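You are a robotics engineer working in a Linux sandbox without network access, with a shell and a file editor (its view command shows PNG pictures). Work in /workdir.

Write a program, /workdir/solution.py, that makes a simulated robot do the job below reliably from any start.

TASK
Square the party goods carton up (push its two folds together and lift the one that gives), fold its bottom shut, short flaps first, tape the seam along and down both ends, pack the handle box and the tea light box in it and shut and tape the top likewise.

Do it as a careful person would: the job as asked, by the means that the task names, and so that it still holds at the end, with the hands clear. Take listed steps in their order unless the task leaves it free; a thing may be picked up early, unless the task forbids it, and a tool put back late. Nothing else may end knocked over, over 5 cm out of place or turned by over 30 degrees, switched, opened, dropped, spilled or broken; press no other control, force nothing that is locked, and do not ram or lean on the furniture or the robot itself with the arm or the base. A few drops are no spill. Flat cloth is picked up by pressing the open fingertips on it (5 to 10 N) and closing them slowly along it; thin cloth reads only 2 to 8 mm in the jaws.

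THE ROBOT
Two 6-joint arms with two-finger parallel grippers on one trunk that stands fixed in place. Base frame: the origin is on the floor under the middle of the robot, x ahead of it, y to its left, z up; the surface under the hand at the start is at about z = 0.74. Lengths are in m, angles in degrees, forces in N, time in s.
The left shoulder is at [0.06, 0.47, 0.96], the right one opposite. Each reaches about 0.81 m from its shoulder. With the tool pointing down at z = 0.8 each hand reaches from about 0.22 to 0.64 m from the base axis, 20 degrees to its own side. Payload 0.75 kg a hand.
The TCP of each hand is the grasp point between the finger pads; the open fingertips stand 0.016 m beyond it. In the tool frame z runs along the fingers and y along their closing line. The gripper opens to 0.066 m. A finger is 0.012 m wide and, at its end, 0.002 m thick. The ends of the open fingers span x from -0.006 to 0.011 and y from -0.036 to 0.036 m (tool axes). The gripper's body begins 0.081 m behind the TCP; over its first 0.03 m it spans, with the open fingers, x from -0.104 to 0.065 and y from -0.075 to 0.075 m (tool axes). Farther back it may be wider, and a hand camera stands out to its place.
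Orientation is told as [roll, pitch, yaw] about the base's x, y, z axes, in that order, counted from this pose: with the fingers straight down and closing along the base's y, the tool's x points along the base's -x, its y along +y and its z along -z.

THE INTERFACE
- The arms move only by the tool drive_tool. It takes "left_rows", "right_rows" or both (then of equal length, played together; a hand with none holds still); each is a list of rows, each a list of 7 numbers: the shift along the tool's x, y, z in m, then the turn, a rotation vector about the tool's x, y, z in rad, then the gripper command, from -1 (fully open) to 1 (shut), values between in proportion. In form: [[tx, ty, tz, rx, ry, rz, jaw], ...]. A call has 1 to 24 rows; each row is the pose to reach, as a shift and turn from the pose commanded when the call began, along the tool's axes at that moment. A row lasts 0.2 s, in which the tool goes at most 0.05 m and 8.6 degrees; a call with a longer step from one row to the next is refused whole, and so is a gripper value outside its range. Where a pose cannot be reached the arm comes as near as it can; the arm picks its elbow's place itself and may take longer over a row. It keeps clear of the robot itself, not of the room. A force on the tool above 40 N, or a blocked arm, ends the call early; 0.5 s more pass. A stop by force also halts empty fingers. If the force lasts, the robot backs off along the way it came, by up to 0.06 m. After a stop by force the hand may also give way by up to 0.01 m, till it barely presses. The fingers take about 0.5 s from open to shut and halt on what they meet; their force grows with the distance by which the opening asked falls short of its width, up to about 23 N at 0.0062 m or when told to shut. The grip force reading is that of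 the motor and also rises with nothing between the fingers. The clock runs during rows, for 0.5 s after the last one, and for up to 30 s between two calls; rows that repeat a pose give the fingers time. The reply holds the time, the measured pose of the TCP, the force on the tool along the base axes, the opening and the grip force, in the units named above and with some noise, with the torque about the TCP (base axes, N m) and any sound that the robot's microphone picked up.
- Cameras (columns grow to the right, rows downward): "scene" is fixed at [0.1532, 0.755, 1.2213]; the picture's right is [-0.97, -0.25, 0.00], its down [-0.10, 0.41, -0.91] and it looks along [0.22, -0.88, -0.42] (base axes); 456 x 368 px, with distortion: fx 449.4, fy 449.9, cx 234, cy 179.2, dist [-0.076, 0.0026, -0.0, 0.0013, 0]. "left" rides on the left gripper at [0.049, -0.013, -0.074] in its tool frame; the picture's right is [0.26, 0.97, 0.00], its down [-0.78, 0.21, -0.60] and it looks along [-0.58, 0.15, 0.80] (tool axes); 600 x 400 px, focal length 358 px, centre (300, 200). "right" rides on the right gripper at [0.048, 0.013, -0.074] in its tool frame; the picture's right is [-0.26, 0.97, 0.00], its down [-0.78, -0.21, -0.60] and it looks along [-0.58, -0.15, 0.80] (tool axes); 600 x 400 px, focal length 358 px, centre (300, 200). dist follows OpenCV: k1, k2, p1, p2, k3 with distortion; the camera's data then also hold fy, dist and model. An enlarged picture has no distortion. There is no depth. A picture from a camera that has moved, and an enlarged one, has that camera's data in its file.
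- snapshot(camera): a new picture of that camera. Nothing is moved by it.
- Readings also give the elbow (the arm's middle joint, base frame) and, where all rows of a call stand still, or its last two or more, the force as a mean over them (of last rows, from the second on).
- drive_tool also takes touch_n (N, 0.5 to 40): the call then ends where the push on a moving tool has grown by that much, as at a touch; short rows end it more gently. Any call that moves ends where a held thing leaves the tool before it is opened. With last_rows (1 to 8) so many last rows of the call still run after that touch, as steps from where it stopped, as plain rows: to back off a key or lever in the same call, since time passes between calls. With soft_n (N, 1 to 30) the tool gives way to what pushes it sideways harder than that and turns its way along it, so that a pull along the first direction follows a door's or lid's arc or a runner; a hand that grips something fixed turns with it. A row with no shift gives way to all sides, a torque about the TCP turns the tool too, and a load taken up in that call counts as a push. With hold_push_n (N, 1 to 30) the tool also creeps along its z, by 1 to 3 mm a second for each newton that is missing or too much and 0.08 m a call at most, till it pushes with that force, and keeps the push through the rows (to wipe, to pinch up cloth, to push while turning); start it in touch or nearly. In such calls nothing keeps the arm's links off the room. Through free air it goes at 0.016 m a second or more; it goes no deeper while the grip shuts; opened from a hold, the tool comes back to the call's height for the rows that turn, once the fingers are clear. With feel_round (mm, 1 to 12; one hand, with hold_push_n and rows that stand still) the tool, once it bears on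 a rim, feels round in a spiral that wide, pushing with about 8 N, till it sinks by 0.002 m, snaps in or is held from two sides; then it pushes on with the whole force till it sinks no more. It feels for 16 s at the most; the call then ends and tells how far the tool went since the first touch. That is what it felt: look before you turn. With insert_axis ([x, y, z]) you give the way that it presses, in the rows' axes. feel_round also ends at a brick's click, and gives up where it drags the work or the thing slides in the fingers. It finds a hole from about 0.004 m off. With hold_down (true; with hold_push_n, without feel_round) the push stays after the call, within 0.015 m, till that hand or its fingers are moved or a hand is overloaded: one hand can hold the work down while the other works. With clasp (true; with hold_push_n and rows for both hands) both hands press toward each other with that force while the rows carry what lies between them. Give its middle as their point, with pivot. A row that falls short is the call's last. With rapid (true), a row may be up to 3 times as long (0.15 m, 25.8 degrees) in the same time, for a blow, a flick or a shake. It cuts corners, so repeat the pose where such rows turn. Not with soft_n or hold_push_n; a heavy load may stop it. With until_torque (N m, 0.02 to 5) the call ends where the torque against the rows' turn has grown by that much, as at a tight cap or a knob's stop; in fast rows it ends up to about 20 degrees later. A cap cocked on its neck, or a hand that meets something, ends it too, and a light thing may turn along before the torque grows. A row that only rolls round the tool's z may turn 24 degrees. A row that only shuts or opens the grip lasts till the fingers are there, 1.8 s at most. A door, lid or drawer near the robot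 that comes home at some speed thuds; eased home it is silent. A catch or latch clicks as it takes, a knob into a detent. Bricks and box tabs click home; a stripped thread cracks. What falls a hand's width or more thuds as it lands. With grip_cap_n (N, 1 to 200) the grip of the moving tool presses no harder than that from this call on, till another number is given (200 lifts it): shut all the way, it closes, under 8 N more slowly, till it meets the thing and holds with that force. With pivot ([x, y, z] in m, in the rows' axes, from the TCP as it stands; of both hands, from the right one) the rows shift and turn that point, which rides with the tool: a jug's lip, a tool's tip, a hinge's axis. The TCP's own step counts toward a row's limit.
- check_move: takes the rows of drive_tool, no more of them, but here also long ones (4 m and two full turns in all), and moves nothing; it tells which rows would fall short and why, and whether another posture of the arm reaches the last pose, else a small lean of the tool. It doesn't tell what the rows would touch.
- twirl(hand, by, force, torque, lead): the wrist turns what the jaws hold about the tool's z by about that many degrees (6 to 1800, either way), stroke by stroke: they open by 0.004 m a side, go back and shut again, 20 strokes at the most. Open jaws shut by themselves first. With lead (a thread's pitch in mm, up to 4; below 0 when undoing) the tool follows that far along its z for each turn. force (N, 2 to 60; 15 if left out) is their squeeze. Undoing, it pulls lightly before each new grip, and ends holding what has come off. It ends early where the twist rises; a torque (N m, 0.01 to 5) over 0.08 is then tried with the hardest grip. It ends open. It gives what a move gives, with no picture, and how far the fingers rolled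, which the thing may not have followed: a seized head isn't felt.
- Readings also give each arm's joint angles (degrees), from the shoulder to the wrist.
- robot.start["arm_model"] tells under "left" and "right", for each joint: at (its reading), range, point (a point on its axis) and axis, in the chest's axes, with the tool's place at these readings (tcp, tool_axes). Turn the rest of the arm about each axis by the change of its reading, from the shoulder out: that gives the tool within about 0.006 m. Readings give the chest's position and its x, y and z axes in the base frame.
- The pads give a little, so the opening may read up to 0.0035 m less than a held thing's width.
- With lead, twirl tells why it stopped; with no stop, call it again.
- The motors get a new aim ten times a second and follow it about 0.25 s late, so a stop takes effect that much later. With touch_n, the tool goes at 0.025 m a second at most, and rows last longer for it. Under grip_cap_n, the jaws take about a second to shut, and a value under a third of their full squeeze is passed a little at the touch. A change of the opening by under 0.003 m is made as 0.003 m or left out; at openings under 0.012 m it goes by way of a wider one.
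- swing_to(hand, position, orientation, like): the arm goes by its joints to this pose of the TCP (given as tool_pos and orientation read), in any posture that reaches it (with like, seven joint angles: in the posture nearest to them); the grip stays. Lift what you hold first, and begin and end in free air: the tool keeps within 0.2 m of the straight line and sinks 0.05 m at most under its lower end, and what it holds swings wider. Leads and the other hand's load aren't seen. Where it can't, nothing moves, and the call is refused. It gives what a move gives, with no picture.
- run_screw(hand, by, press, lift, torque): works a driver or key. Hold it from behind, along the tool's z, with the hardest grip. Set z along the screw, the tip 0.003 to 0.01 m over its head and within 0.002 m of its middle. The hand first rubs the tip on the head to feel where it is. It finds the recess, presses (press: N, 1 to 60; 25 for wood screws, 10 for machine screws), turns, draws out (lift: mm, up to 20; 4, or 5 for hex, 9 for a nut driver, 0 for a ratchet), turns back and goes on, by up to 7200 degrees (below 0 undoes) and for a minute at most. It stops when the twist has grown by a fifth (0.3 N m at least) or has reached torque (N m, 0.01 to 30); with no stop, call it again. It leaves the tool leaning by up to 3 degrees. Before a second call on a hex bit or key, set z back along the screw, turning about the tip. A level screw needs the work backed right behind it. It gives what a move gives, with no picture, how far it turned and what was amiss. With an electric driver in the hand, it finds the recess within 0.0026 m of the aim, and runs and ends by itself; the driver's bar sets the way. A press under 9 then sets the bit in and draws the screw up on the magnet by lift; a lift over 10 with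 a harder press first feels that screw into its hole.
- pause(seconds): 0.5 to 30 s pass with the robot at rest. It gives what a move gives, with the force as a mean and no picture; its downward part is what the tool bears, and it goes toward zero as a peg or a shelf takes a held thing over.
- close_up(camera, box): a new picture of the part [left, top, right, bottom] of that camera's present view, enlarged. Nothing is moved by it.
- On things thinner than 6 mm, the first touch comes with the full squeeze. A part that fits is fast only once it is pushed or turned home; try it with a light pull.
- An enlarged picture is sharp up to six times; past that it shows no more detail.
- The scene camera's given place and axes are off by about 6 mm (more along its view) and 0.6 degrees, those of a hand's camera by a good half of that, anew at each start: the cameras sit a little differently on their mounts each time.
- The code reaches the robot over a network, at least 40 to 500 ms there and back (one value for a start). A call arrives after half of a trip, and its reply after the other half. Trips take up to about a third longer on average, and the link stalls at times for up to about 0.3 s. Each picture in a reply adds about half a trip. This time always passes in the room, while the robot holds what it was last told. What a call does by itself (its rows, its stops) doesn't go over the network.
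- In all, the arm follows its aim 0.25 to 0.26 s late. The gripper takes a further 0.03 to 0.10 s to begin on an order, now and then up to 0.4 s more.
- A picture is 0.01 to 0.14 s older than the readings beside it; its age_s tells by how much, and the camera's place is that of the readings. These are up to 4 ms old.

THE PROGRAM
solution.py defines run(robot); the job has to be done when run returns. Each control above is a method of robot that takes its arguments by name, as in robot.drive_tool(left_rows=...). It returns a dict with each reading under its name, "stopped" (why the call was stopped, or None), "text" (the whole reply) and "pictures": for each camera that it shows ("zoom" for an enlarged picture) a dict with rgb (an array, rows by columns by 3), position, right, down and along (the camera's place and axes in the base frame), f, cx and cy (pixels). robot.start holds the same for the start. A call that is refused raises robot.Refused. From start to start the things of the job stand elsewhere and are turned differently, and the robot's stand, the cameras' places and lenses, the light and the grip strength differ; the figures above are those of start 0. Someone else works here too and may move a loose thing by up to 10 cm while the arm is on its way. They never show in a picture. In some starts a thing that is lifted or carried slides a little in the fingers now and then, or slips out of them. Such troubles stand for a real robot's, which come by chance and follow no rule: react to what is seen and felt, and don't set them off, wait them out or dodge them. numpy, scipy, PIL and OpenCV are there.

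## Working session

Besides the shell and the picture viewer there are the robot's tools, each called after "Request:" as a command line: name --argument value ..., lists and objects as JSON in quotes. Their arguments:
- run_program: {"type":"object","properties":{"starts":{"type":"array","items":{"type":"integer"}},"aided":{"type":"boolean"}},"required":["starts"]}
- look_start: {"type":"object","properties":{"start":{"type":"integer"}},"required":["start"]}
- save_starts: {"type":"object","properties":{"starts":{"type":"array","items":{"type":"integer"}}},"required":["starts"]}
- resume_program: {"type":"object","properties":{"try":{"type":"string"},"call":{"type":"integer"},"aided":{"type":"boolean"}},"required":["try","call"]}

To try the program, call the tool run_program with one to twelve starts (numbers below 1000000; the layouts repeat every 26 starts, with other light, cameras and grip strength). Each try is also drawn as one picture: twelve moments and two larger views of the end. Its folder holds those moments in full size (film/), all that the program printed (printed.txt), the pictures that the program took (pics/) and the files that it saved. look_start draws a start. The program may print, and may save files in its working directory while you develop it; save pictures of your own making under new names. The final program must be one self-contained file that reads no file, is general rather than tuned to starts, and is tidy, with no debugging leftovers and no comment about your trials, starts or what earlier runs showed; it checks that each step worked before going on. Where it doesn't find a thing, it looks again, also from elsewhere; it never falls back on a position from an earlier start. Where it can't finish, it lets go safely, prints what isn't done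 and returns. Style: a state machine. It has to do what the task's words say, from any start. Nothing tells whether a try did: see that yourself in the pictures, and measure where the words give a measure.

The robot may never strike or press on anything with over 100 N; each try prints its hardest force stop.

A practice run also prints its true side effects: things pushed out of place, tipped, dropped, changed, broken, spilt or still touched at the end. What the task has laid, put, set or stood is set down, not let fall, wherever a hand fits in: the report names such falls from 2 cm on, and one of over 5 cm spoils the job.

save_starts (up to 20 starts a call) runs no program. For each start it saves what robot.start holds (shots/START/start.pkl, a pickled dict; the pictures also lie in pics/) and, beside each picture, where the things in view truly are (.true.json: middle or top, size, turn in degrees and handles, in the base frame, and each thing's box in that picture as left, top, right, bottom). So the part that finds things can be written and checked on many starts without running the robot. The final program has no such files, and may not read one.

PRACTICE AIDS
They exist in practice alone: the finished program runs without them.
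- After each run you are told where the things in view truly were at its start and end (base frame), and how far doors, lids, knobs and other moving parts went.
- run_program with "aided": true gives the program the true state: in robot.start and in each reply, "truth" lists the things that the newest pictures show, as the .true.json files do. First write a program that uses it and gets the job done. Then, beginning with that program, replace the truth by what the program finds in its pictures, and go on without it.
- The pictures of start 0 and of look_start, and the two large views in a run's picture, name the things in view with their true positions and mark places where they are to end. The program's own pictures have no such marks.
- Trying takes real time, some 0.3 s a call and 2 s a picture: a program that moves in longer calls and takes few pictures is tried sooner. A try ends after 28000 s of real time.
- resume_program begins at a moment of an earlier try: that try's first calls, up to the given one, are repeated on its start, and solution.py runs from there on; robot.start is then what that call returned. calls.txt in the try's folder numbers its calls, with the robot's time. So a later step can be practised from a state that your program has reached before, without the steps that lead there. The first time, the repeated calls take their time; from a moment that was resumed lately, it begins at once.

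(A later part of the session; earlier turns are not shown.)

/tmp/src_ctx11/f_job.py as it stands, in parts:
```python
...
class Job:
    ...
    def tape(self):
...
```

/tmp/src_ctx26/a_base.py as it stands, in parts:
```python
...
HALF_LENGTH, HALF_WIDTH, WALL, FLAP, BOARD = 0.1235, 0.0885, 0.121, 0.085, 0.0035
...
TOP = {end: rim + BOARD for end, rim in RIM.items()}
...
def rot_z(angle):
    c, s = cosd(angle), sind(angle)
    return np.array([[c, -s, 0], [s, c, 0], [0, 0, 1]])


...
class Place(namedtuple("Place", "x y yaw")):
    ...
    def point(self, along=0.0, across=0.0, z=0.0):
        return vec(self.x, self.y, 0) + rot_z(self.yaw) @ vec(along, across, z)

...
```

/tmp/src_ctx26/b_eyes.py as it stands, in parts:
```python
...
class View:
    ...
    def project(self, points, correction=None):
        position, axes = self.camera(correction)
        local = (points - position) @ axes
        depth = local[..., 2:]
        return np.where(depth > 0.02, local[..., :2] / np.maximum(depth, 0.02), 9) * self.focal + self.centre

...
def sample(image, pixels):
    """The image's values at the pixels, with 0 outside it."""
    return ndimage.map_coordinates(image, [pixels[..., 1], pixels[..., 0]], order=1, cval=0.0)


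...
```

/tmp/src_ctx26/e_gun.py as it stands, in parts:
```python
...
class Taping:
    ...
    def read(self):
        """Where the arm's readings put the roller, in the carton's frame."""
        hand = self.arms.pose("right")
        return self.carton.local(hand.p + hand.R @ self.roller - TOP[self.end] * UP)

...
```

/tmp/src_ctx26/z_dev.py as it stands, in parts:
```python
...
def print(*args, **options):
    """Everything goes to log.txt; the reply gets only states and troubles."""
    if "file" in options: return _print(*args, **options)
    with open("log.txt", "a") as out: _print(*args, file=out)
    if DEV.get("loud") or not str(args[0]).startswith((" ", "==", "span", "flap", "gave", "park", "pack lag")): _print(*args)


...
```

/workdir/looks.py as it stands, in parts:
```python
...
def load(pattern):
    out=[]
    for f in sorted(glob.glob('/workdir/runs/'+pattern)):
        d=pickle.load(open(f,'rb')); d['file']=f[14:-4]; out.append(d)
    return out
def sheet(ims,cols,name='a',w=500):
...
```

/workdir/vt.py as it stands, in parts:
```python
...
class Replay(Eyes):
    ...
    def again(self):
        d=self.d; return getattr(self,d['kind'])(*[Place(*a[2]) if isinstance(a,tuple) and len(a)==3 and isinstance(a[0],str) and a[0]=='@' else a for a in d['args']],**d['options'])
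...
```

View /workdir/view/a.png

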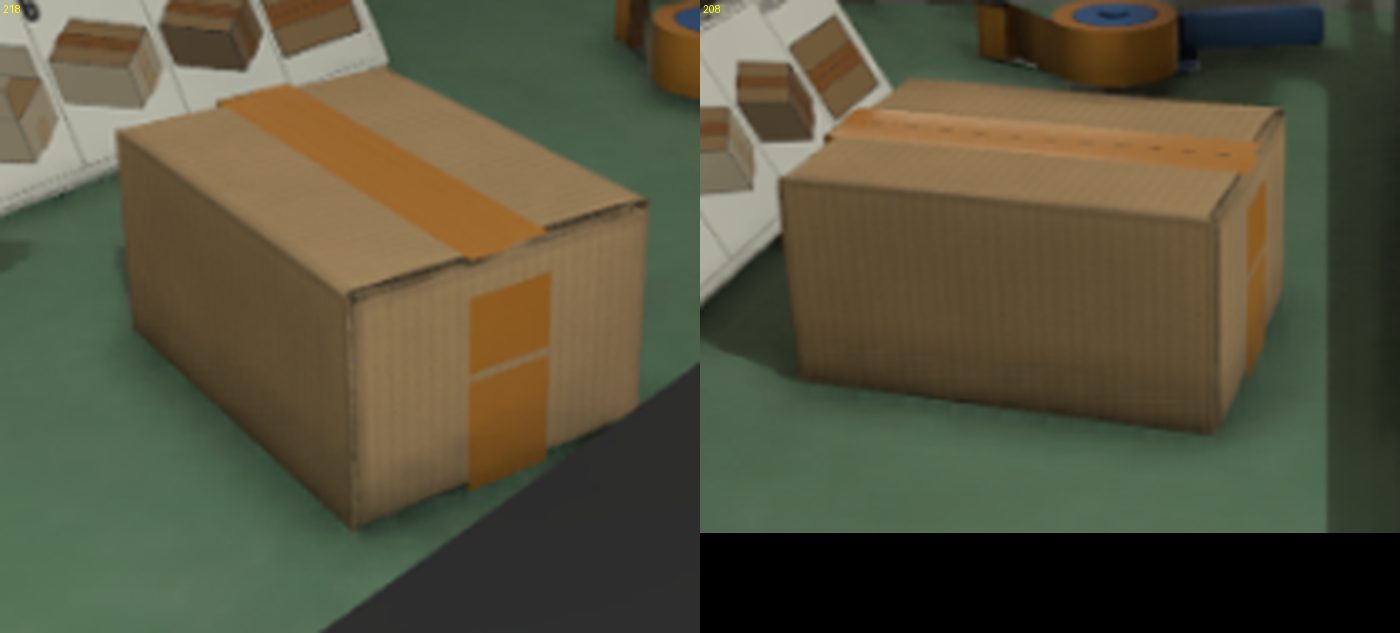

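```bash
cd /workdir && sed -n 1,423p src/b_eyes.py | grep -n "^def \|^class \|^    def \|^[A-Z_]* = " | cut -c1-150; sed -n 457,546p src/b_eyes.py; grep -n "def sample" -A8 src/b_eyes.py; grep -n "def from_above" -A22 src/b_eyes.py; grep -n "^RIM\|^TOP\|^HALF\|^WALL\|^BOARD\|^FLAP\|RIM_INV\|^ROLLER_\|^GUN_" src/a_base.py src/b_eyes.py
```

```text
6:COLOURS = {"mat": ((-0.25, -0.24), 0.10, 0.08), "card": ((0.22, -0.38), 0.11, 0.08),
12:def colour_shares(rgb):
29:class View:
32:    def __init__(self, picture, hand_position=None):
48:    def camera(self, correction=None):
55:    def pinned(self, correction, shift):
62:    def carried(self, seen, carton):
68:    def project(self, points, correction=None):
74:    def rays(self, pixels, correction=None):
79:    def covers(self, faces, pixels, correction):
89:    def without(self, faces):
96:    def evidence(self, colours):
103:def sample(image, pixels):
114:def cuboid(low, high):
119:def drum(x, y, radius, low, high):
125:def box_model(name):
131:def finger_faces(length):
137:def tape_faces():
145:def moved(faces, origin, axes):
154:def gun_faces(side):
164:def tube_faces(opening):
172:def standing_faces(end, skew, left, right, near, far):
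184:GUN_MODEL = Model(gun_faces, dict(blue=1, tape=1, orange=1, card=0, dark=0))
185:PALE_GUN = Model(gun_faces, dict(blue=1, tape=1, orange=1, card=0.4, dark=0))
186:GUN_SLACK = (0.03, 0.03, 12, 1e-6)
187:CARD = dict(card=1, tape=1, orange=0, dark=0)
190:def placed(model, values):
195:def spots(faces, index, shares):
204:def search(model, views, xs, ys, yaws, measures=((),)):
232:def aim(view, faces, evidence):
247:def edge_spots(faces, spacing):
255:def find_outline(view, evidence, faces, edges, correction, reach):
279:def fit(model, views, start, slack, reaches=(24, 24, 16, 12, 8, 8, 6, 6, 6)):
317:def around(value, span, step):
322:CELL_AREA = 0.001 * 0.0005
325:def from_above(view, image, carton, z):
331:def darkness(view, carton, z, size):
337:def tape_band(shares):
342:def on_seam(view, carton, z):
347:    def strength(line):
357:def blue_on_table(views):
369:def sunk_edge(views, found, end, flap):
373:    def steps(angle):
391:class Eyes:
394:    def __init__(self, arms):
399:    def look(self, cameras=HANDS + ("scene",)):
406:    def hand_view(self, hand, picture):
    def boxes(self, names, cameras=HANDS + ("scene",)):
        views, places = self.look(cameras), {}
        for name in names:
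            model = box_model(name)
            start = search(model._replace(colours=dict(model.colours, dark=0)), views,
                           around(0.46, 0.28, 0.015), around(0.16, 0.32, 0.015), range(-90, 90, 15))
            places[name] = Place(*self.locate(name, model, views, [start], least=0.42).values)
        return places

    def box_below(self, name, prior):
        model, views = box_model(name), self.look(("left",))
        start = search(model, views, around(prior.x, 0.04, 0.005), around(prior.y, 0.04, 0.005),
                       around(prior.yaw, 12, 6))
        return Place(*self.locate(name, model, views, [start, vec(*prior)]).values)

    def packed(self, name, carton):
        """Whether the left hand, from above, sees the box's colour in the carton."""
        (view,), (length, width, height) = self.look(("left",)), BOX_SIZES[name]
        patches = cv2.morphologyEx(np.float32(view.shares[BOX_COLOURS[name]] > 0.6), cv2.MORPH_OPEN, np.ones((5, 5)))
        area = from_above(view, patches, carton, TABLE + 2 * BOARD + height).sum() * CELL_AREA
        print("      colour area", round(area / (length * width), 2))  # DEV
        return area > 0.2 * length * width

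    def fit_lying(self, views, flat):
        model = Model(tube_faces, CARD)
        starts = [search(model, views, around(0.42, 0.2, 0.02), around(-0.12, 0.26, 0.02), around(90, 42, 7),
                         [(opening,)]) for opening in ((2,) if flat else (2, 35, 62, 76))]
        return self.locate("carton", model, views, starts, (0.03, 0.03, 12, 0.5 if flat else 15))

    def fit_standing(self, views, prior, end, stages):
        model = Model(lambda *own: standing_faces(end, *own), CARD)
        starts = [search(model, views, around(prior.x, 0.14, 0.014), around(prior.y, 0.14, 0.014),
                         around(prior.yaw, 40, 8), [(0, short, short, long, long)]) for short, long in stages]
        starts.append(vec(*prior, *starts[0][3:]))
        return self.locate("carton", model, views, starts, (0.03, 0.03, 12, 6, 25, 25, 10, 10))

    def lying(self, flat):
        """The carton on its side: the middle of the wall that it lies on, and how far it is open."""
        values = self.fit_lying(self.look(), flat).values
        return Place(*values[:3]), values[3]

    def standing(self, prior, end, stages, cameras=HANDS + ("scene",)):
        """The standing carton, at one of the stages, with how far it is out of square and its flaps' angles."""
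        values = self.fit_standing(self.look(cameras), prior, end, stages).values
        return Standing(Place(*values[:3]), values[3], values[4:6], values[6:])

    def short_flaps(self, prior, end):
        """The standing carton, and whether both its short flaps stay down."""
        views = self.look()
        found = self.fit_standing(views, prior, end, (BROKEN, CREASED))
        print("      sunk", [round(sunk_edge(views[:2], found, end, flap), 2) for flap in (0, 1)])  # DEV
        return Place(*found.values[:3]), all(sunk_edge(views[:2], found, end, flap) > 0.3 for flap in (0, 1))

    def stands(self, prior):
        """Whether the opened carton looks more like standing on its end than like lying on its side."""
        views, supports = self.look(), {}
        with contextlib.suppress(Unseen):
            found = self.fit_standing(views, prior, "bottom", [UPRIGHT])
            supports[True] = found.support - 0.005 * np.abs(found.values[4:]).max()
        with contextlib.suppress(Unseen):
            supports[False] = self.fit_lying(views, False).support
        if not supports:
            raise Unseen("the carton is not seen")
        return max(supports, key=supports.get)

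    def tape_on_top(self, prior):
        """Whether a band of tape runs over the carton, which has much the same outline either way up."""
        middle = np.ix_(np.abs(ALONGS) < 0.09, np.abs(ACROSSES) < 0.055)
        bands = [tape_band(from_above(view, view.shares["tape"] + view.shares["orange"], prior, TOP["bottom"]))
                 for view in self.look(HANDS)]
        print("      bands", [np.median(band[middle].max(axis=1)).round(2) for band in bands])  # DEV
        return np.mean([np.median(band[middle].max(axis=1)) for band in bands]) > 0.62

    def shut(self, carton, end):
        """The left hand's view of the shut carton, with the camera set right by its outline and its seam."""
        model, views = Model(lambda: standing_faces(end, 0, 90, 90, 90, 90), CARD), self.look(("left",))
        starts = [vec(*carton.point(0, across)[:2], carton.yaw) for across in (0, -0.018, 0.018)]
        found = self.locate("carton", model, views, starts, (0.009, 0.012, 2), least=0.25)
        view = views[0].pinned(found.corrections[0], 1e-4).carried(Place(*found.values), carton)
        return on_seam(view, carton, TOP[end])

    def seam_closed(self, carton, end):
        """Whether the left hand, astride the seam, sees the long flaps cover the dark gap between the short ones."""
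        try:
            view = self.shut(carton, end)
        except Unseen:
            return False
        gap = ndimage.binary_opening(darkness(view, carton, TOP[end], (81, 161)) > 0.7, np.ones((9, 17)))
        return gap[np.ix_(np.abs(ALONGS) < 0.06, np.abs(ACROSSES) < 0.06)].sum() * CELL_AREA < 0.0006

103:def sample(image, pixels):
104-    """The image's values at the pixels, with 0 outside it."""
105-    return ndimage.map_coordinates(image, [pixels[..., 1], pixels[..., 0]], order=1, cval=0.0)
106-
107-
108-# ---------------------------------------------------------------------------- models of the things
109-
110-# A model gives, for its own measures, a thing's faces in its own frame: each as a corner and two edges.
111-Model = namedtuple("Model", "faces colours")
325:def from_above(view, image, carton, z):
326-    """The part of the image that shows the carton's top, in rows along the seam and columns across it."""
327-    grid = np.stack(np.meshgrid(ALONGS, ACROSSES, [z], indexing="ij"), axis=-1)[:, :, 0]
328-    return sample(image, view.project(carton.point() + grid @ rot_z(carton.yaw).T))
329-
330-
331-def darkness(view, carton, z, size):
332-    """How much darker the carton's top is in marks of up to this size than around them."""
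333-    level = np.log(from_above(view, view.rgb[..., 0].astype(np.float32), carton, z) + 4)
334-    return (ndimage.grey_closing(level, size) - level) * from_above(view, view.clear, carton, z)
335-
336-
337-def tape_band(shares):
338-    """How well a band of the tape's width shows at each place across the seam."""
339-    return 3 * ndimage.uniform_filter1d(shares, 96) - 2 * ndimage.uniform_filter1d(shares, 144)
340-
341-
342-def on_seam(view, carton, z):
343-    """The view with its camera moved so that the seam, bare or taped, lies where it should, as far as it shows."""
344-    band = tape_band(from_above(view, view.shares["tape"], carton, z))
345-    marks = np.minimum(darkness(view, carton, z, (1, 15)), 0.5) + 0.2 * band
346-
347-    def strength(line):
src/a_base.py:22:HALF_LENGTH, HALF_WIDTH, WALL, FLAP, BOARD = 0.1235, 0.0885, 0.121, 0.085, 0.0035
src/a_base.py:24:RIM_INVERTED = TABLE + FLAP + WALL
src/a_base.py:25:RIM_UPRIGHT = TABLE + 2 * BOARD + WALL
src/a_base.py:26:RIM = {"bottom": RIM_INVERTED, "top": RIM_UPRIGHT}
src/a_base.py:27:TOP = {end: rim + BOARD for end, rim in RIM.items()}
src/a_base.py:32:GUN_GRIP, GUN_ROLLER = np.array([-0.118, -0.0265, 0.029]), np.array([0.105, -0.06, 0.029])
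src/a_base.py:33:ROLLER_RADIUS, ROLLER_END, TAPE_WIDTH = 0.012, 0.027, 0.048
src/b_eyes.py:184:GUN_MODEL = Model(gun_faces, dict(blue=1, tape=1, orange=1, card=0, dark=0))
src/b_eyes.py:186:GUN_SLACK = (0.03, 0.03, 12, 1e-6)
```

```bash
cd /workdir && grep -n "def listen" -B2 -A8 src/a_base.py; grep -n "def call" -A22 src/a_base.py; grep -n "class View" -A75 src/b_eyes.py; grep -n "def look" -B12 -A26 src/b_eyes.py
```

```text
252-        return reply
253-
254:    def listen(self):
255-        """The sounds since the last time of asking."""
256-        heard, self.heard = self.heard, ""
257-        return heard
258-
259-    def pose(self, hand, jaw=None):
260-        turn = Rotation.from_euler("xyz", self.readings[hand + "_orientation"], degrees=True)
261-        return Pose(vec(*self.readings[hand + "_tool_pos"]), turn.as_matrix() @ TOOL_DOWN, jaw)
262-
244:    def call(self, tool, **arguments):
245-        try:
246-            reply = getattr(self.robot, tool)(**arguments)
247-        except self.robot.Refused as refusal:
248-            raise Trouble(f"the robot refused: {refusal}") from refusal
249-        if "left_tool_pos" in reply:
250-            self.readings = reply
251-        self.heard += " ".join(line for line in reply["text"].splitlines() if line.startswith("heard"))
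252-        return reply
253-
254-    def listen(self):
255-        """The sounds since the last time of asking."""
256-        heard, self.heard = self.heard, ""
257-        return heard
258-
259-    def pose(self, hand, jaw=None):
260-        turn = Rotation.from_euler("xyz", self.readings[hand + "_orientation"], degrees=True)
261-        return Pose(vec(*self.readings[hand + "_tool_pos"]), turn.as_matrix() @ TOOL_DOWN, jaw)
262-
263-    def tip(self, hand):
264-        pose = self.pose(hand)
265-        return pose.p + pose.R @ TIP
266-
29:class View:
30-    """A picture with its camera. A hand's camera is truly turned by some degrees about that hand."""
31-
32-    def __init__(self, picture, hand_position=None):
33-        self.position = vec(*picture["position"])
34-        self.axes = np.array([picture[axis] for axis in ("right", "down", "along")], float).T
35-        self.focal = vec(picture["f"], picture.get("fy", picture["f"]))
36-        self.centre = vec(picture["cx"], picture["cy"]) - 0.5
37-        self.rgb = np.ascontiguousarray(picture["rgb"])
38-        if picture.get("dist") is not None:
39-            matrix = np.block([[np.diag(self.focal), self.centre[:, None]], [UP]])
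40-            self.rgb = cv2.undistort(self.rgb, matrix, vec(*picture["dist"]))
41-        self.on_hand = hand_position is not None
42-        self.pivot = hand_position if self.on_hand else self.position
43-        turn, shift = (math.radians(3), 0.005) if self.on_hand else (math.radians(0.45), 0.005)
44-        self.slack = vec(turn, turn, turn, shift, shift, shift, 0.6)
45-        self.shares = colour_shares(self.rgb)
46-        self.clear = np.ones(self.rgb.shape[:2], np.float32)
47-
48-    def camera(self, correction=None):
49-        """The camera's place and axes; a correction holds a turn, a shift and the swelling of outlines."""
50-        if correction is None:
51-            return self.position, self.axes
52-        turn = turned(correction[:3])
53-        return self.pivot + turn @ (self.position - self.pivot) + correction[3:6], turn @ self.axes
54-
55-    def pinned(self, correction, shift):
56-        """This view with its camera corrected, and then free only to shift by about so much."""
57-        view = copy.copy(self)
58-        view.position, view.axes = self.camera(correction)
59-        view.on_hand, view.slack = False, vec(1e-4, 1e-4, 1e-4, shift, shift, shift, 0.5)
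60-        return view
61-
62-    def carried(self, seen, carton):
63-        """This view with its camera moved so that the carton, seen at one place, comes to lie at its own."""
64-        view = copy.copy(self)
65-        view.position, view.axes = carton.point(*seen.local(self.position)), rot_z(carton.yaw - seen.yaw) @ self.axes
66-        return view
67-
68-    def project(self, points, correction=None):
69-        position, axes = self.camera(correction)
70-        local = (points - position) @ axes
71-        depth = local[..., 2:]
72-        return np.where(depth > 0.02, local[..., :2] / np.maximum(depth, 0.02), 9) * self.focal + self.centre
73-
74-    def rays(self, pixels, correction=None):
75-        position, axes = self.camera(correction)
76-        flat = (pixels - self.centre) / self.focal
77-        return position, np.concatenate([flat, np.ones_like(flat[..., :1])], axis=-1) @ axes.T
78-
79-    def covers(self, faces, pixels, correction):
80-        """Which of the pixels show one of the faces."""
81-        position, rays = self.rays(pixels, correction)
82-        normals = np.cross(faces[:, 1], faces[:, 2])
83-        duals = np.linalg.inv(np.stack([faces[:, 1], faces[:, 2], normals], axis=-1))
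84-        start, step = np.einsum("fij,fj->fi", duals, position - faces[:, 0]), np.einsum("fij,nj->nfi", duals, rays)
85-        depth = -start[:, 2] / np.where(np.abs(step[..., 2]) > 1e-9, step[..., 2], 1e-9)
86-        inside = np.abs(start[:, :2] + depth[..., None] * step[..., :2] - 0.5).max(axis=2) <= 0.5
87-        return (inside & (depth > 0)).any(axis=1)
88-
89-    def without(self, faces):
90-        """This view with the faces blanked, so that they speak neither for a thing nor against it."""
91-        view, (height, width) = copy.copy(self), self.clear.shape
92-        rest = ~self.covers(faces, np.mgrid[:width, :height].T.reshape(-1, 2), None).reshape(height, width)
93-        view.shares = {name: share * rest for name, share in self.shares.items()}
94-        return view
95-
96-    def evidence(self, colours):
97-        """How much each pixel speaks for a thing, by the weights in colours; other colours speak against it."""
98-        others = sum(share for name, share in self.shares.items() if name not in colours)
99-        return (sum(weight * self.shares[name] for name, weight in colours.items())
100-                - cv2.morphologyEx(others, cv2.MORPH_OPEN, np.ones((5, 5))))
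101-
102-
103-def sample(image, pixels):
104-    """The image's values at the pixels, with 0 outside it."""
387-# How far the short and the long flaps are folded in at the stages of shutting one end.
388-UPRIGHT, BROKEN, CREASED, AJAR, SPRUNG, CLOSED = (0, 0), (32, 0), (95, 0), (92, 25), (90, 50), (90, 90)
389-
390-
391-class Eyes:
392-    """Finds the things in fresh pictures."""
393-
394-    def __init__(self, arms):
395-        self.arms = arms
396-        self.mounts = {hand: [] for hand in HANDS}
397-        self.astride = None
398-
399:    def look(self, cameras=HANDS + ("scene",)):
400-        views = []
401-        for camera in cameras:
402-            picture = self.arms.call("snapshot", camera=camera)["pictures"][camera]
403-            views.append(self.hand_view(camera, picture) if camera in HANDS else View(picture))
404-        return views
405-
406-    def hand_view(self, hand, picture):
407-        """The open fingers in the first pictures show how far the camera sits off its given place."""
408-        pose, mounts = self.arms.pose(hand), self.mounts[hand]
409-        view = View(picture, pose.p)
410-        if len(mounts) < 5 and self.arms.width(hand) > 0.065:
411-            fingers = Model(lambda: moved(finger_faces(0.03), pose.p, pose.R), dict(dark=1))
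412-            found = fit(fingers, [view.pinned(None, 0.004)], np.zeros(3), vec(1e-6, 1e-6, 1e-4))
413-            if found.support > 0.5:
414-                mounts.append(found.corrections[0, 3:6] @ pose.R)
415-        if mounts:
416-            view.position = view.position + pose.R @ np.median(mounts, axis=0)
417-        for corner, one, other in moved(finger_faces(0.05), pose.p, pose.R):
418-            outline = view.project(corner + np.array([0 * one, one, one + other, other])).astype(np.int32)
419-            cv2.fillConvexPoly(view.clear, outline, 0)
420-        view.clear = cv2.erode(view.clear, np.ones((17, 17)))
421-        return view
422-
423-    @staticmethod
424-    def locate(name, model, views, starts, slack=(0.03, 0.03, 12), least=0.5, **options):
425-        """The best fit from these starts, if it is a good one."""
```

```bash
cd /workdir && cat > /tmp/walls.py <<'E'
import sys; sys.path.insert(0,'/workdir')
from vt import *
import glob,re,pickle
def check_looks(d):
    L=open(d+'/log.txt').read().splitlines(); out=[]
    for i,l in enumerate(L):
        if l.startswith('==') and ' check_tape ' in l:
            for m in L[i+1:i+8]:
                k=re.match(r'\s+\[(\d+)\] standing \(',m)
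                if k: out.append((l.split()[2],int(k.group(1)))); break
    return out
def wall_image(v,corr,c,end,sign=1):
    ys=np.arange(-0.1,0.1,0.001); zs=TOP[end]+np.arange(0.02,-0.14,-0.001)
    g=np.stack(np.meshgrid([sign*HALF_LENGTH],ys,zs,indexing='ij'),-1)[0].transpose(1,0,2)
    px=v.project(c.point()+g@rot_z(c.yaw).T,corr)
    return np.stack([sample(v.rgb[...,k].astype(np.float32),px) for k in range(3)],-1)
if __name__=='__main__':
    ims=[]
    for run in sys.argv[1:]:
      for d in sorted(glob.glob('/workdir/runs/%s*'%run)):
        for end,n in check_looks(d):
            D=pickle.load(open(d+'/look_%03d_standing.pkl'%n,'rb')); D['file']=''; r=Replay(D); s=r.again(); m,V,st,f=r.last[-1]
            im=wall_image(V[-1],f.corrections[-1],s.place,end); im=np.clip(im/np.percentile(im[30:130,20:180],95)*220,0,255)
            ims.append((im,d[-3:]+' '+end))
    sheet(ims,6,'a',250)
E
time python3 /tmp/walls.py 167
```

```text
real	0m23.871s
user	0m23.904s
sys	0m0.129s
```

View /workdir/view/a.png

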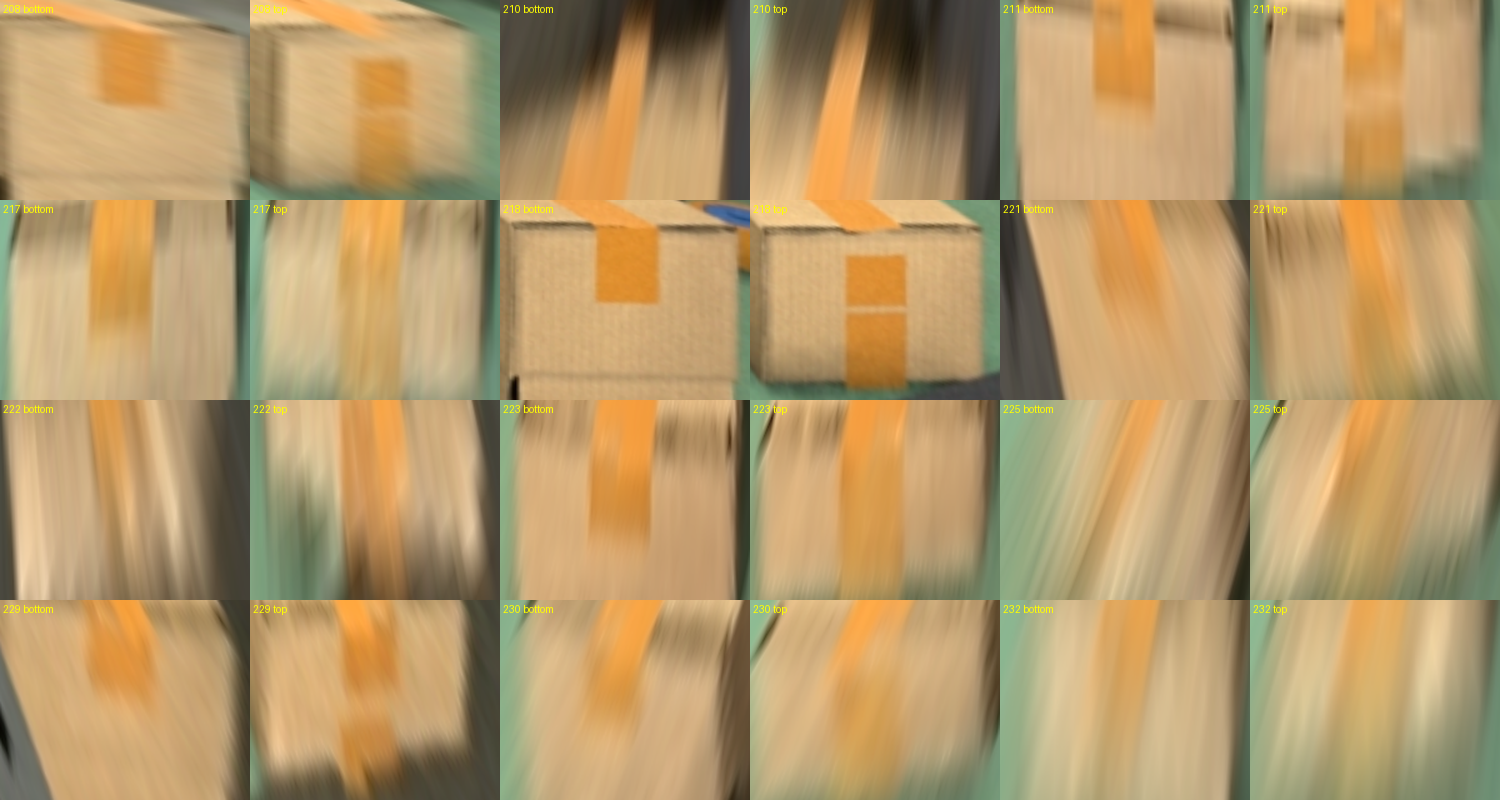

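```bash
cd /workdir && cat > /tmp/nw.py <<'E'
import glob,re,sys
def passes(d):
    rows=[]
    for l in open(d+'/tape.txt'):
        m=re.match(r'\[(\d+)\] \((-?\d+) (-?\d+) (-?\d+)\) side (-?\d+) read \((-?\d+) (-?\d+) (-?\d+)\) est \((-?\d+) (-?\d+)\) .*T(-?[\d.]+) w([\d.]+) ?(.*)',l)
        rows.append([float(x) for x in m.groups()[:12]]+[m.group(13).strip()])
    P=[[]]
    for a,b in zip([rows[0]]+rows,rows):
        if b[1]<-140 and a[1]>-60: P.append([])
        P[-1].append(b)
    return P
code=lambda h:''.join(dict(snap='S',rip='r').get(w.strip(),'?') for w in h.split(',') if w.strip())
if __name__=='__main__':
  for run in sys.argv[2:]:
    for d in sorted(glob.glob('/workdir/runs/%s*'%run)):
        for p in passes(d):
            if sys.argv[1]=='near':
                i=next((k for k,r in enumerate(p) if r[3]==57 and r[10]<-0.1),None)
                if i is None: continue
                top=[r[7] for r in p[:i] if r[3]==57]
                j=next((k for k in range(i,len(p)) if p[k][12] or p[k][10]<-1),len(p))
                print(d[-3:],'top z%d |'%top[-1],' '.join('%d/%.1f%s'%(r[7],r[10],code(r[12])) for r in p[j:]))
            else:
                j=next((k for k,r in enumerate(p) if r[3]>=12 and k>2),len(p))
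                print(d[-3:],' '.join('%d/%.1f%s'%(r[7],r[10],code(r[12])) for r in p[2:j+5]))
E
python3 /tmp/nw.py near 167
```

```text
208 top z1 | -35/-1.1 -45/-1.1 -36/-1.5 -26/-1.5Sr -14/-1.5 -2/-1.5r 10/-1.5r 27/-0.6 67/-0.4S
208 top z-5 | -34/-1.1Sr -36/-1.4 -41/-1.3Sr -36/-1.6Sr -23/-1.6 -12/-1.6r 6/-0.5 58/-0.4S
210 top z-11 | -31/-1.1r -32/-1.3 -41/-1.2 -33/-1.7 -21/-1.7r -9/-1.6 2/-1.6r 20/-0.6 71/-0.4S
210 top z-22 | -38/-1.1r -39/-1.3 -47/-1.2 -41/-1.8 -28/-1.7r -17/-1.7 -4/-1.6r 14/-0.5 54/-0.4
211 top z-11 | -33/-1.2r -43/-1.2 -36/-1.6 -25/-1.6 -12/-1.6r -1/-1.6r 16/-0.5 63/-0.4S
211 top z-18 | -22/-0.5r -23/-0.7 -23/-0.8 -24/-0.9r -26/-1.1 -27/-1.2 -32/-1.1 -28/-1.6 -15/-1.6 -4/-1.5r 13/-0.5 65/-0.4S
217 top z-21 | -33/-1.0r -42/-0.9 -36/-1.3 -22/-1.2r -11/-1.2 2/-1.1 20/-0.7 28/-0.4 -20/-0.2 -26/-0.2 -27/-0.3 -28/-0.4 -28/-0.4 -29/-0.7 -31/-0.9 -35/-1.3r -44/-1.3 -36/-1.7 -24/-1.6r -12/-1.6 6/-0.5r 61/-0.4
217 top z-35 | -27/-0.9r -29/-1.1r -35/-1.0 -29/-1.4 -17/-1.3r 4/-0.7r 9/-0.5 65/-0.4
218 top z-6 | -34/-1.1Sr -42/-1.0 -36/-1.5 -24/-1.4 -13/-1.5r -1/-1.5 12/-1.4r 27/-0.5 67/-0.4S
218 top z-6 | -36/-1.1Sr -37/-1.3 -43/-1.3Sr -38/-1.7Sr -26/-1.7 -13/-1.6r 5/-0.5 57/-0.4S
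221 top z-2 | -33/-1.0Sr -34/-1.1 -42/-1.0 -35/-1.6 -25/-1.7 -14/-1.7 -2/-1.8r 10/-1.7r 27/-0.7 68/-0.5S
221 top z-12 | -38/-1.1Sr -38/-1.2 -44/-1.2Sr -39/-1.7Sr -28/-1.7 -17/-1.8r 3/-0.5 66/-0.4S
222 top z-18 | -33/-1.0r -42/-0.9 -34/-1.3 -21/-1.2r -8/-1.2r 5/-0.5 65/-0.4S
222 top z-25 | -33/-0.4r -34/-0.7 -34/-0.8 -35/-0.9 -42/-0.8 -37/-1.3r -23/-1.2 -12/-1.2r 1/-0.5 56/-0.4S
223 top z-19 | -30/-1.1r -33/-1.2 -41/-1.1 -33/-1.5 -22/-1.6r -10/-1.5 3/-1.4r 19/-0.5 67/-0.4S
223 top z-13 | -32/-1.1r -34/-1.4 -40/-1.2 -32/-1.6 -20/-1.5r -9/-1.5 3/-1.5r 21/-0.4 61/-0.4S
225 top z-14 | -36/-1.2Sr -45/-1.1 -37/-1.6 -26/-1.5 -14/-1.6r -2/-1.6r 16/-0.5 68/-0.4S
225 top z-28 | -32/-0.6r -34/-0.8 -34/-0.9 -35/-1.0r -36/-1.3 -43/-1.2 -36/-1.6 -24/-1.5r -12/-1.6r 3/-0.5 57/-0.4S
229 top z-17 | -28/-1.0r -29/-1.4 -38/-1.3 -32/-1.8 -20/-1.8r -10/-1.7 3/-1.7r 21/-0.5 65/-0.4
229 top z-19 | -32/-1.0r -34/-1.3 -35/-1.4 -42/-1.3 -35/-1.8 -23/-1.7r -11/-1.7 -1/-1.7r 18/-0.5 59/-0.4
230 top z-21 | -41/-1.2Sr -52/-1.1 -44/-1.6 -32/-1.6 -18/-1.6r -6/-1.6 6/-1.5r 22/-0.6 55/-0.4
230 top z-7 | -40/-1.2Sr -47/-1.1Sr -41/-1.6Sr -29/-1.4 -17/-1.4r 0/-0.5 53/-0.3S
232 top z-14 | -33/-1.2r -35/-1.4 -44/-1.4 -37/-1.8 -25/-1.7 -14/-1.8r -3/-1.8 10/-1.8r 28/-0.5 60/-0.4
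232 top z-23 | -37/-1.0Sr -39/-1.2 -40/-1.4 -46/-1.3 -40/-1.7 -28/-1.7 -16/-1.7r -4/-1.6r 13/-0.5 54/-0.4
```

```bash
cd /workdir && python3 /tmp/nw.py far 167
```

```text
208 -54/0.6 -54/0.7 -35/0.6 -24/0.7r -11/0.6r -2/0.9r 8/0.4 10/-0.0 13/-0.3 12/-0.3 12/-0.2 11/0.4 4/0.5
208 -55/0.7 -55/0.6 -38/0.4 -38/0.4 -37/0.7r -22/0.7 -12/0.8r 0/0.7r 8/0.3 12/-0.1r 14/-0.4 13/-0.2r 13/-0.2 11/0.4 4/0.5
210 -55/0.8 -53/0.7 -36/0.5 -35/0.9r -21/0.6r -10/0.5r -3/0.5 3/0.6 11/0.3 19/-0.2 21/-0.1 16/-0.3 16/-0.1 11/0.2r
210 -55/0.8 -55/0.4 -54/0.5r -53/0.8 -39/1.0r -24/0.7r -8/0.8 -3/0.6 1/0.3 10/0.1 9/-0.3 9/-0.3 9/-0.1 6/0.3r 0/0.5
211 -62/0.8r -57/0.8 -37/0.7r -23/0.6 -12/0.7r -1/0.5r 4/0.4 12/0.1 13/-0.3 12/-0.4r 12/-0.3 12/-0.3 10/0.3r
211 -46/1.0r -46/0.6 -30/0.7r -16/0.6r 1/0.6r 7/0.3 12/-0.0r 13/-0.4 13/-0.4 12/-0.4 11/0.0r 7/0.4
217 -60/1.2r -44/0.8 -38/0.8r -24/0.8 -13/0.8r -5/0.9 4/0.8r 13/0.0 14/-0.4r 15/-0.3 15/-0.2 16/0.4 11/0.6
217 -54/1.1r -52/0.5 -49/0.7 -32/0.7r -17/0.7r -6/0.8 6/0.4r 12/-0.0 13/-0.3 14/-0.4 14/-0.2 14/0.3 11/0.7
218 -59/1.4r -45/0.9 -38/0.6r -23/0.8 -13/0.6r -8/0.6 4/0.6r 12/-0.2 12/-0.3r 13/-0.3 13/-0.1 12/0.3 7/0.6
218 -57/0.8r -56/0.7 -40/0.8r -26/0.7 -15/0.9r -5/0.8 5/0.6r 11/0.0 11/-0.3 11/-0.2 12/-0.1 11/0.5 7/0.6
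221 -55/1.0r -51/0.5 -51/1.1 -38/1.0 -24/0.8r -16/0.9 -5/0.7 0/0.5 11/-0.1 21/-0.5 -56/-0.2S -61/1.1r -61/0.9 -53/0.8 -36/0.6 -22/0.6 -11/0.8 0/0.9 2/0.6 12/-0.2 17/-0.4 11/-0.4 18/-0.2 10/0.3Sr 5/0.7
221 -63/1.0r -53/1.0 -51/0.5 -52/0.7 -41/1.1r -23/0.7r -10/0.9 -2/0.4 5/-0.1 5/-0.3 6/-0.4 6/-0.3 0/0.1r -3/0.6
222 -63/1.1r -57/0.6 -42/0.8 -25/0.5r -24/0.7 -12/0.7r -7/0.7 7/0.5r 11/0.1 13/-0.4 13/-0.2 12/-0.3 11/-0.1 11/0.4
222 -60/1.1rSr -58/0.6Sr -43/0.8 -29/0.7r -18/0.6r -10/0.6 2/0.4r 9/0.1 11/-0.2 9/-0.1 9/0.1 7/0.6 2/0.8
223 -54/1.0 -51/0.4 -38/1.0r -36/0.5r -35/0.8 -20/0.8r -10/0.8 3/0.7r 7/0.6 15/-0.0 17/-0.3r 17/-0.3 17/-0.2 13/0.4 8/0.7
223 -53/1.0 -53/0.6 -52/0.6r -34/0.7r -21/0.7r -11/0.8 0/0.9r 6/0.6 14/-0.0r 15/-0.3 15/-0.3r 15/-0.3 12/0.3 8/0.6
225 -64/0.8 -58/0.8 -46/0.9 -28/0.8r -16/0.8r -9/0.8 1/0.6r 8/0.2 12/-0.2 12/-0.2 11/-0.1 11/-0.1 10/0.5
225 -65/1.0r -56/0.8Sr -44/0.6 -30/0.8r -18/0.5r -12/0.5 1/0.4r 6/0.2 11/-0.3 11/-0.2 8/-0.1 9/-0.1 8/0.5
229 -55/0.9 -52/0.7 -34/0.4 -33/0.5 -33/0.5 -33/0.6r -18/0.6 -7/0.6r -2/0.7 9/0.5 16/-0.1 22/-0.1 -58/-0.0S -54/0.9 -49/0.4 -49/0.5 -48/0.5 -48/0.5 -32/0.5 -31/0.6 -18/0.6 -5/0.7 -1/0.7 11/0.4 18/-0.2 22/-0.0 -52/-0.3 -55/0.8 -53/0.7 -34/0.5 -33/0.5 -33/0.5 -32/0.5 -20/0.5r -19/0.5 -17/0.7 -6/0.7r 0/0.8 12/0.5r 18/0.1 15/-0.3 15/-0.4 15/-0.3 8/-0.0r 6/0.5r
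229 -59/0.9 -57/0.6 -40/0.6 -26/0.6r -26/0.5 -26/0.7 -10/0.7 -3/0.3 0/0.3 9/-0.2 16/-0.2 -56/-0.3S -58/0.9 -57/0.5 -56/0.5 -55/0.5 -55/0.7r -38/0.8 -24/0.8 -10/0.7 -1/0.6 1/0.3 10/-0.2 16/-0.1 -56/-0.3 -60/0.8Sr -58/0.5 -57/0.5 -57/0.5 -56/0.6 -40/0.7r -26/0.8r -14/0.8 -3/0.6 2/0.6 9/0.3 14/-0.3 9/-0.2 11/-0.3 11/-0.2 7/0.2r
230 -60/0.8r -74/0.5 -73/0.6 -59/0.7 -40/0.5r -39/0.8 -24/0.7 -13/0.9r -2/0.8r 4/0.7 8/-0.0 11/-0.2 11/-0.3 10/-0.1 8/0.3 1/0.6
230 -59/1.0 -53/1.1r -42/0.7r -29/0.7 -19/0.8r -7/0.8r 3/0.2 8/-0.1r 8/-0.4 9/-0.3r 9/-0.1 8/0.2r 3/0.4
232 -56/0.7r -44/0.6 -37/0.3 -36/0.4 -34/0.7r -21/0.7 -10/0.8r -7/1.1 9/0.2r 14/-0.2r 15/-0.3 15/-0.3r 14/-0.2 13/0.3 4/0.5
232 -56/0.8 -54/0.3 -52/0.6r -36/0.8r -23/0.7r -11/0.7 2/0.5r 8/0.1 11/-0.3 10/-0.3 10/-0.1 9/0.3 1/0.4
```

```bash
cd /workdir && grep -n "def viewpoint" -B3 -A22 src/a_base.py; grep -n "def leaning" -A8 src/a_base.py; grep -n "def swing" -A52 src/a_base.py; grep -n "def posture" -A26 src/a_base.py; grep -n "def within_reach" -A8 src/a_base.py;  grep -n "def standing_faces" -A11 src/b_eyes.py; sed -n 5,27p src/b_eyes.py; grep -n "^ALONGS" src/b_eyes.py
```

```text
205-    return next((near for near in poses if stretch(hand, near) < 0.598), poses[-1])
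206-
207-
208:def viewpoint(hand, target, azimuth, distance):
209-    """A pose from which the hand's camera sees target between the open fingers, as nearly as asked as may be."""
210-    sight = unit(vec(-0.47, 0.12 * SIDE[hand], 0.88))
211-    camera = vec(0.049, -0.013 * SIDE[hand], -0.074)
212-    for turn, nearer, tilt in itertools.product((0, -15, 15, -30, 30), (0, 0.05, 0.1),
213-                                                (15, 20, 25, 30, 35, 40, 45, 10, 5, 0)):
214-        axes = leaning((azimuth + turn) * SIDE[hand], tilt)
215-        pose = Pose(target - axes @ ((distance - nearer) * sight + camera), axes, OPEN)
216-        if pose.p[0] > 0.22 and abs(pose.p[1]) < 0.6 and pose.p[2] > 1.02 and within_reach(hand, pose):
217-            return pose
218-    return RESTING[hand]
219-
220-
221-def pushing(hand, pose, force, point=TIP):
222-    """The command at which the soft joints keep the hand at pose while its point exerts force."""
223-    q = posture(hand, pose, -10)
224-    if q is None:
225-        raise Trouble(f"the {hand} hand cannot reach where it has to push")
226-
227-    def place(angles):
228-        p, axes = forward(hand, angles)
229-        return p + axes @ point
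230-
142:def leaning(azimuth, tilt, roll=0):
143-    """Tool axes with the wrist leaning by tilt toward azimuth and the closing line level.
144-
145-    With roll 0 the hand's camera is on the lower side, with roll 180 on the upper side.
146-    """
147-    return rot_z(azimuth + 180) @ rot_y(-tilt) @ TOOL_DOWN @ rot_z(roll)
148-
149-
150-def tip_at(point, axes, jaw):
324:    def swing(self, left=None, right=None, step=0.035, turn=7.0):
325-        """Goes by the joints to a pose for each hand that is given."""
326-        goals = {hand: goal for hand, goal in zip(HANDS, (left, right)) if goal is not None}
327-        ends = {}
328-        for hand, goal in goals.items():
329-            start, end = posture(hand, self.command[hand], -10), posture(hand, goal)
330-            if start is None:
331-                start = np.delete(self.readings[hand + "_joint angles"], 2)
332-            if end is None:
333-                raise Trouble(f"the {hand} hand cannot reach {goal.p.round(3)}")
334-            ends[hand] = start, end
335-        for count in itertools.count(2):
336-            paths = {hand: [Pose(*forward(hand, start + (end - start) * share), goals[hand].jaw)
337-                            for share in np.linspace(0, 1, count + 1)] for hand, (start, end) in ends.items()}
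338-            if all(np.linalg.norm(b.p - a.p) < step and math.degrees(np.linalg.norm(rotvec(a.R.T @ b.R))) < turn
339-                   for path in paths.values() for a, b in zip(path, path[1:])):
340-                break
341-        self.move(**{hand: path[1:] for hand, path in paths.items()}, step=step, turn=turn)
342-
343-    def settle(self, axes=(1, 1, 1), tolerance=0.0015, **goals):
344-        """Corrects the commands till the hands read where they should; returns the corrections."""
345-        for _ in range(4):
346-            errors = {hand: (goal.p - self.pose(hand).p) * axes for hand, goal in goals.items()}
347-            if all(np.abs(error).max() < tolerance for error in errors.values()):
348-                break
349-            self.move(**{hand: shifted(self.command[hand], np.clip(error, -0.012, 0.012))
350-                         for hand, error in errors.items()})
351-        return {hand: self.command[hand].p - goal.p for hand, goal in goals.items()}
352-
353-    def grip(self, hand, jaw, hold=3, **options):
354-        self.move(**{hand: self.command[hand]._replace(jaw=jaw)}, hold=hold, **options)
355-
356-    def retreat(self, hands=HANDS):
357-        """Lets go, draws the hands back along their fingers and lifts them clear of everything on the table."""
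358-        for hand in hands:
359-            if self.width(hand) < 0.064 and self.width(hand) > 0.001:
360-                self.grip(hand, OPEN, grip_cap_n=200)
361-        for rise in (0.0, 0.1, 0.2, 0.3):
362-            goals = {}
363-            for hand in hands:
364-                pose = self.pose(hand, self.command[hand].jaw)
365-                back = shifted(pose, min(0.1, 1.08 - pose.p[2]) * UP if rise else -0.04 * pose.R[:, 2])
366-                back = drawn_in(hand, back)
367-                if pose.p[2] < 1.05 and posture(hand, back) is not None:
368-                    goals[hand] = back
369-            if goals:
370-                self.move(**goals, step=0.02)
371-        self.swing(**{hand: RESTING[hand] for hand in hands})
372-        for hand in hands:
373-            self.name_pose(hand)
374-
375-    def name_pose(self, hand):
376-        """Gives the robot the commanded pose outright, since a stop by force shifts the one that rows count from."""
176:def posture(hand, pose, margin=0.0):
177-    """The joint angles for a pose, with the wrist bent forward, or None where it is out of reach."""
178-    side, reach = -SIDE[hand], stretch(hand, pose)
179-    if not 0.1 < reach < UPPER_ARM + FOREARM - 1e-4:
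180-        return None
181-    wrist = pose.p - pose.R[:, 2] * HAND - SHOULDER[hand]
182-    at_shoulder = math.acos((UPPER_ARM ** 2 + reach ** 2 - FOREARM ** 2) / (2 * UPPER_ARM * reach))
183-    at_elbow = math.acos((UPPER_ARM ** 2 + FOREARM ** 2 - reach ** 2) / (2 * UPPER_ARM * FOREARM))
184-    swing = azimuth_of(wrist)
185-    lift = math.degrees(math.atan2(math.hypot(*wrist[:2]), wrist[2]) - at_shoulder) - ELBOW_OFFSET
186-    bend = 180 - math.degrees(at_elbow) + ELBOW_OFFSET
187-    m = (rot_z(swing) @ rot_y(lift + bend - 90)).T @ pose.R @ WRIST_TO_TOOL.T
188-    q = vec(side * swing, lift, bend, side * math.degrees(math.atan2(m[1, 0], -m[2, 0])),
189-            math.degrees(math.acos(np.clip(m[0, 0], -1, 1))), side * math.degrees(math.atan2(m[0, 1], m[0, 2])))
190-    return q if min((q - JOINT_LOW).min(), (JOINT_HIGH - q).min()) >= margin else None
191-
192-
193-def within_reach(hand, *poses):
194-    """Whether the arm takes all these poses with something to spare."""
195-    postures = [posture(hand, pose, 4) for pose in poses]
196-    return (all(q is not None and q[4] > 12 for q in postures)
197-            and all(stretch(hand, pose) < 0.596 for pose in poses)
198-            and all(np.abs(a - b).max() < 120 for a, b in zip(postures, postures[1:])))
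199-
200-
201-def drawn_in(hand, pose):
202-    """The pose, brought level toward the shoulder as far as is needed to reach it."""
193:def within_reach(hand, *poses):
194-    """Whether the arm takes all these poses with something to spare."""
195-    postures = [posture(hand, pose, 4) for pose in poses]
196-    return (all(q is not None and q[4] > 12 for q in postures)
197-            and all(stretch(hand, pose) < 0.596 for pose in poses)
198-            and all(np.abs(a - b).max() < 120 for a, b in zip(postures, postures[1:])))
199-
200-
201-def drawn_in(hand, pose):
172:def standing_faces(end, skew, left, right, near, far):
173-    """The standing carton, out of square by skew, with its upper flaps folded in by these angles."""
174-    along, across = vec(HALF_LENGTH - 0.001, 0, 0), (HALF_WIDTH - 0.001) * heading(90 + skew)
175-    corners = [a * along + b * across for a, b in ((1, -1), (1, 1), (-1, 1), (-1, -1), (1, -1))]
176-    faces = [(corners[0] + TABLE * UP, -2 * along, 2 * across)] if end == "top" else []
177-    for a, b, angle, lift in zip(corners, corners[1:], (left, near, right, far), (0, BOARD) * 2):
178-        hinge, inward = a + (RIM[end] + lift) * UP, np.cross(UP, unit(b - a))
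179-        faces += [(hinge, b - a, (TABLE - hinge[2]) * UP),
180-                  (hinge, b - a, FLAP * (cosd(angle) * UP + sind(angle) * inward))]
181-    return faces
182-
183-
# Each colour as (log red/green, log blue/green) from grey, and how far it spreads along and across that.
COLOURS = {"mat": ((-0.25, -0.24), 0.10, 0.08), "card": ((0.22, -0.38), 0.11, 0.08),
           "tape": ((0.42, -0.88), 0.2, 0.1), "orange": ((0.74, -0.85), 0.3, 0.11),
           "purple": ((0.38, 0.62), 0.25, 0.12), "blue": ((-0.5, 0.38), 0.22, 0.12),
           "grey": ((0.03, -0.01), 0.09, 0.08)}


def colour_shares(rgb):
    """How much each pixel looks like each colour, with grey split into "light" and "dark", as on the robot."""
    level = np.log(cv2.GaussianBlur(rgb.astype(np.float32), (0, 0), 0.7) + 4)
    chroma = level[..., [0, 2]] - level[..., [1]]
    greys = chroma[(np.linalg.norm(chroma, axis=2) < 0.16) & (level[..., 1] > 3.2)]
    chroma = chroma - (np.median(greys, axis=0) if len(greys) > 500 else 0)
    fits = {}
    for name, (centre, along, across) in COLOURS.items():
        a, b = unit(centre)
        offset = (chroma - centre) @ np.array([[a / along, -b / across], [b / along, a / across]])
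        fits[name] = (1 + (offset ** 2).sum(axis=2) / 4) ** -4
    total = sum(fits.values()) / np.clip((level.max(axis=2) - 2.6) / 0.5, 1e-6, 1)
    shares = {name: (fit / total).astype(np.float32) for name, fit in fits.items()}
    grey, light = shares.pop("grey"), np.clip((level[..., 1] - 4.65) / 0.3, 0, 1)
    return dict(shares, light=grey * light, dark=grey * (1 - light))

321:ALONGS, ACROSSES = around(0, 0.12, 0.001), around(0, 0.075, 0.0005)
```

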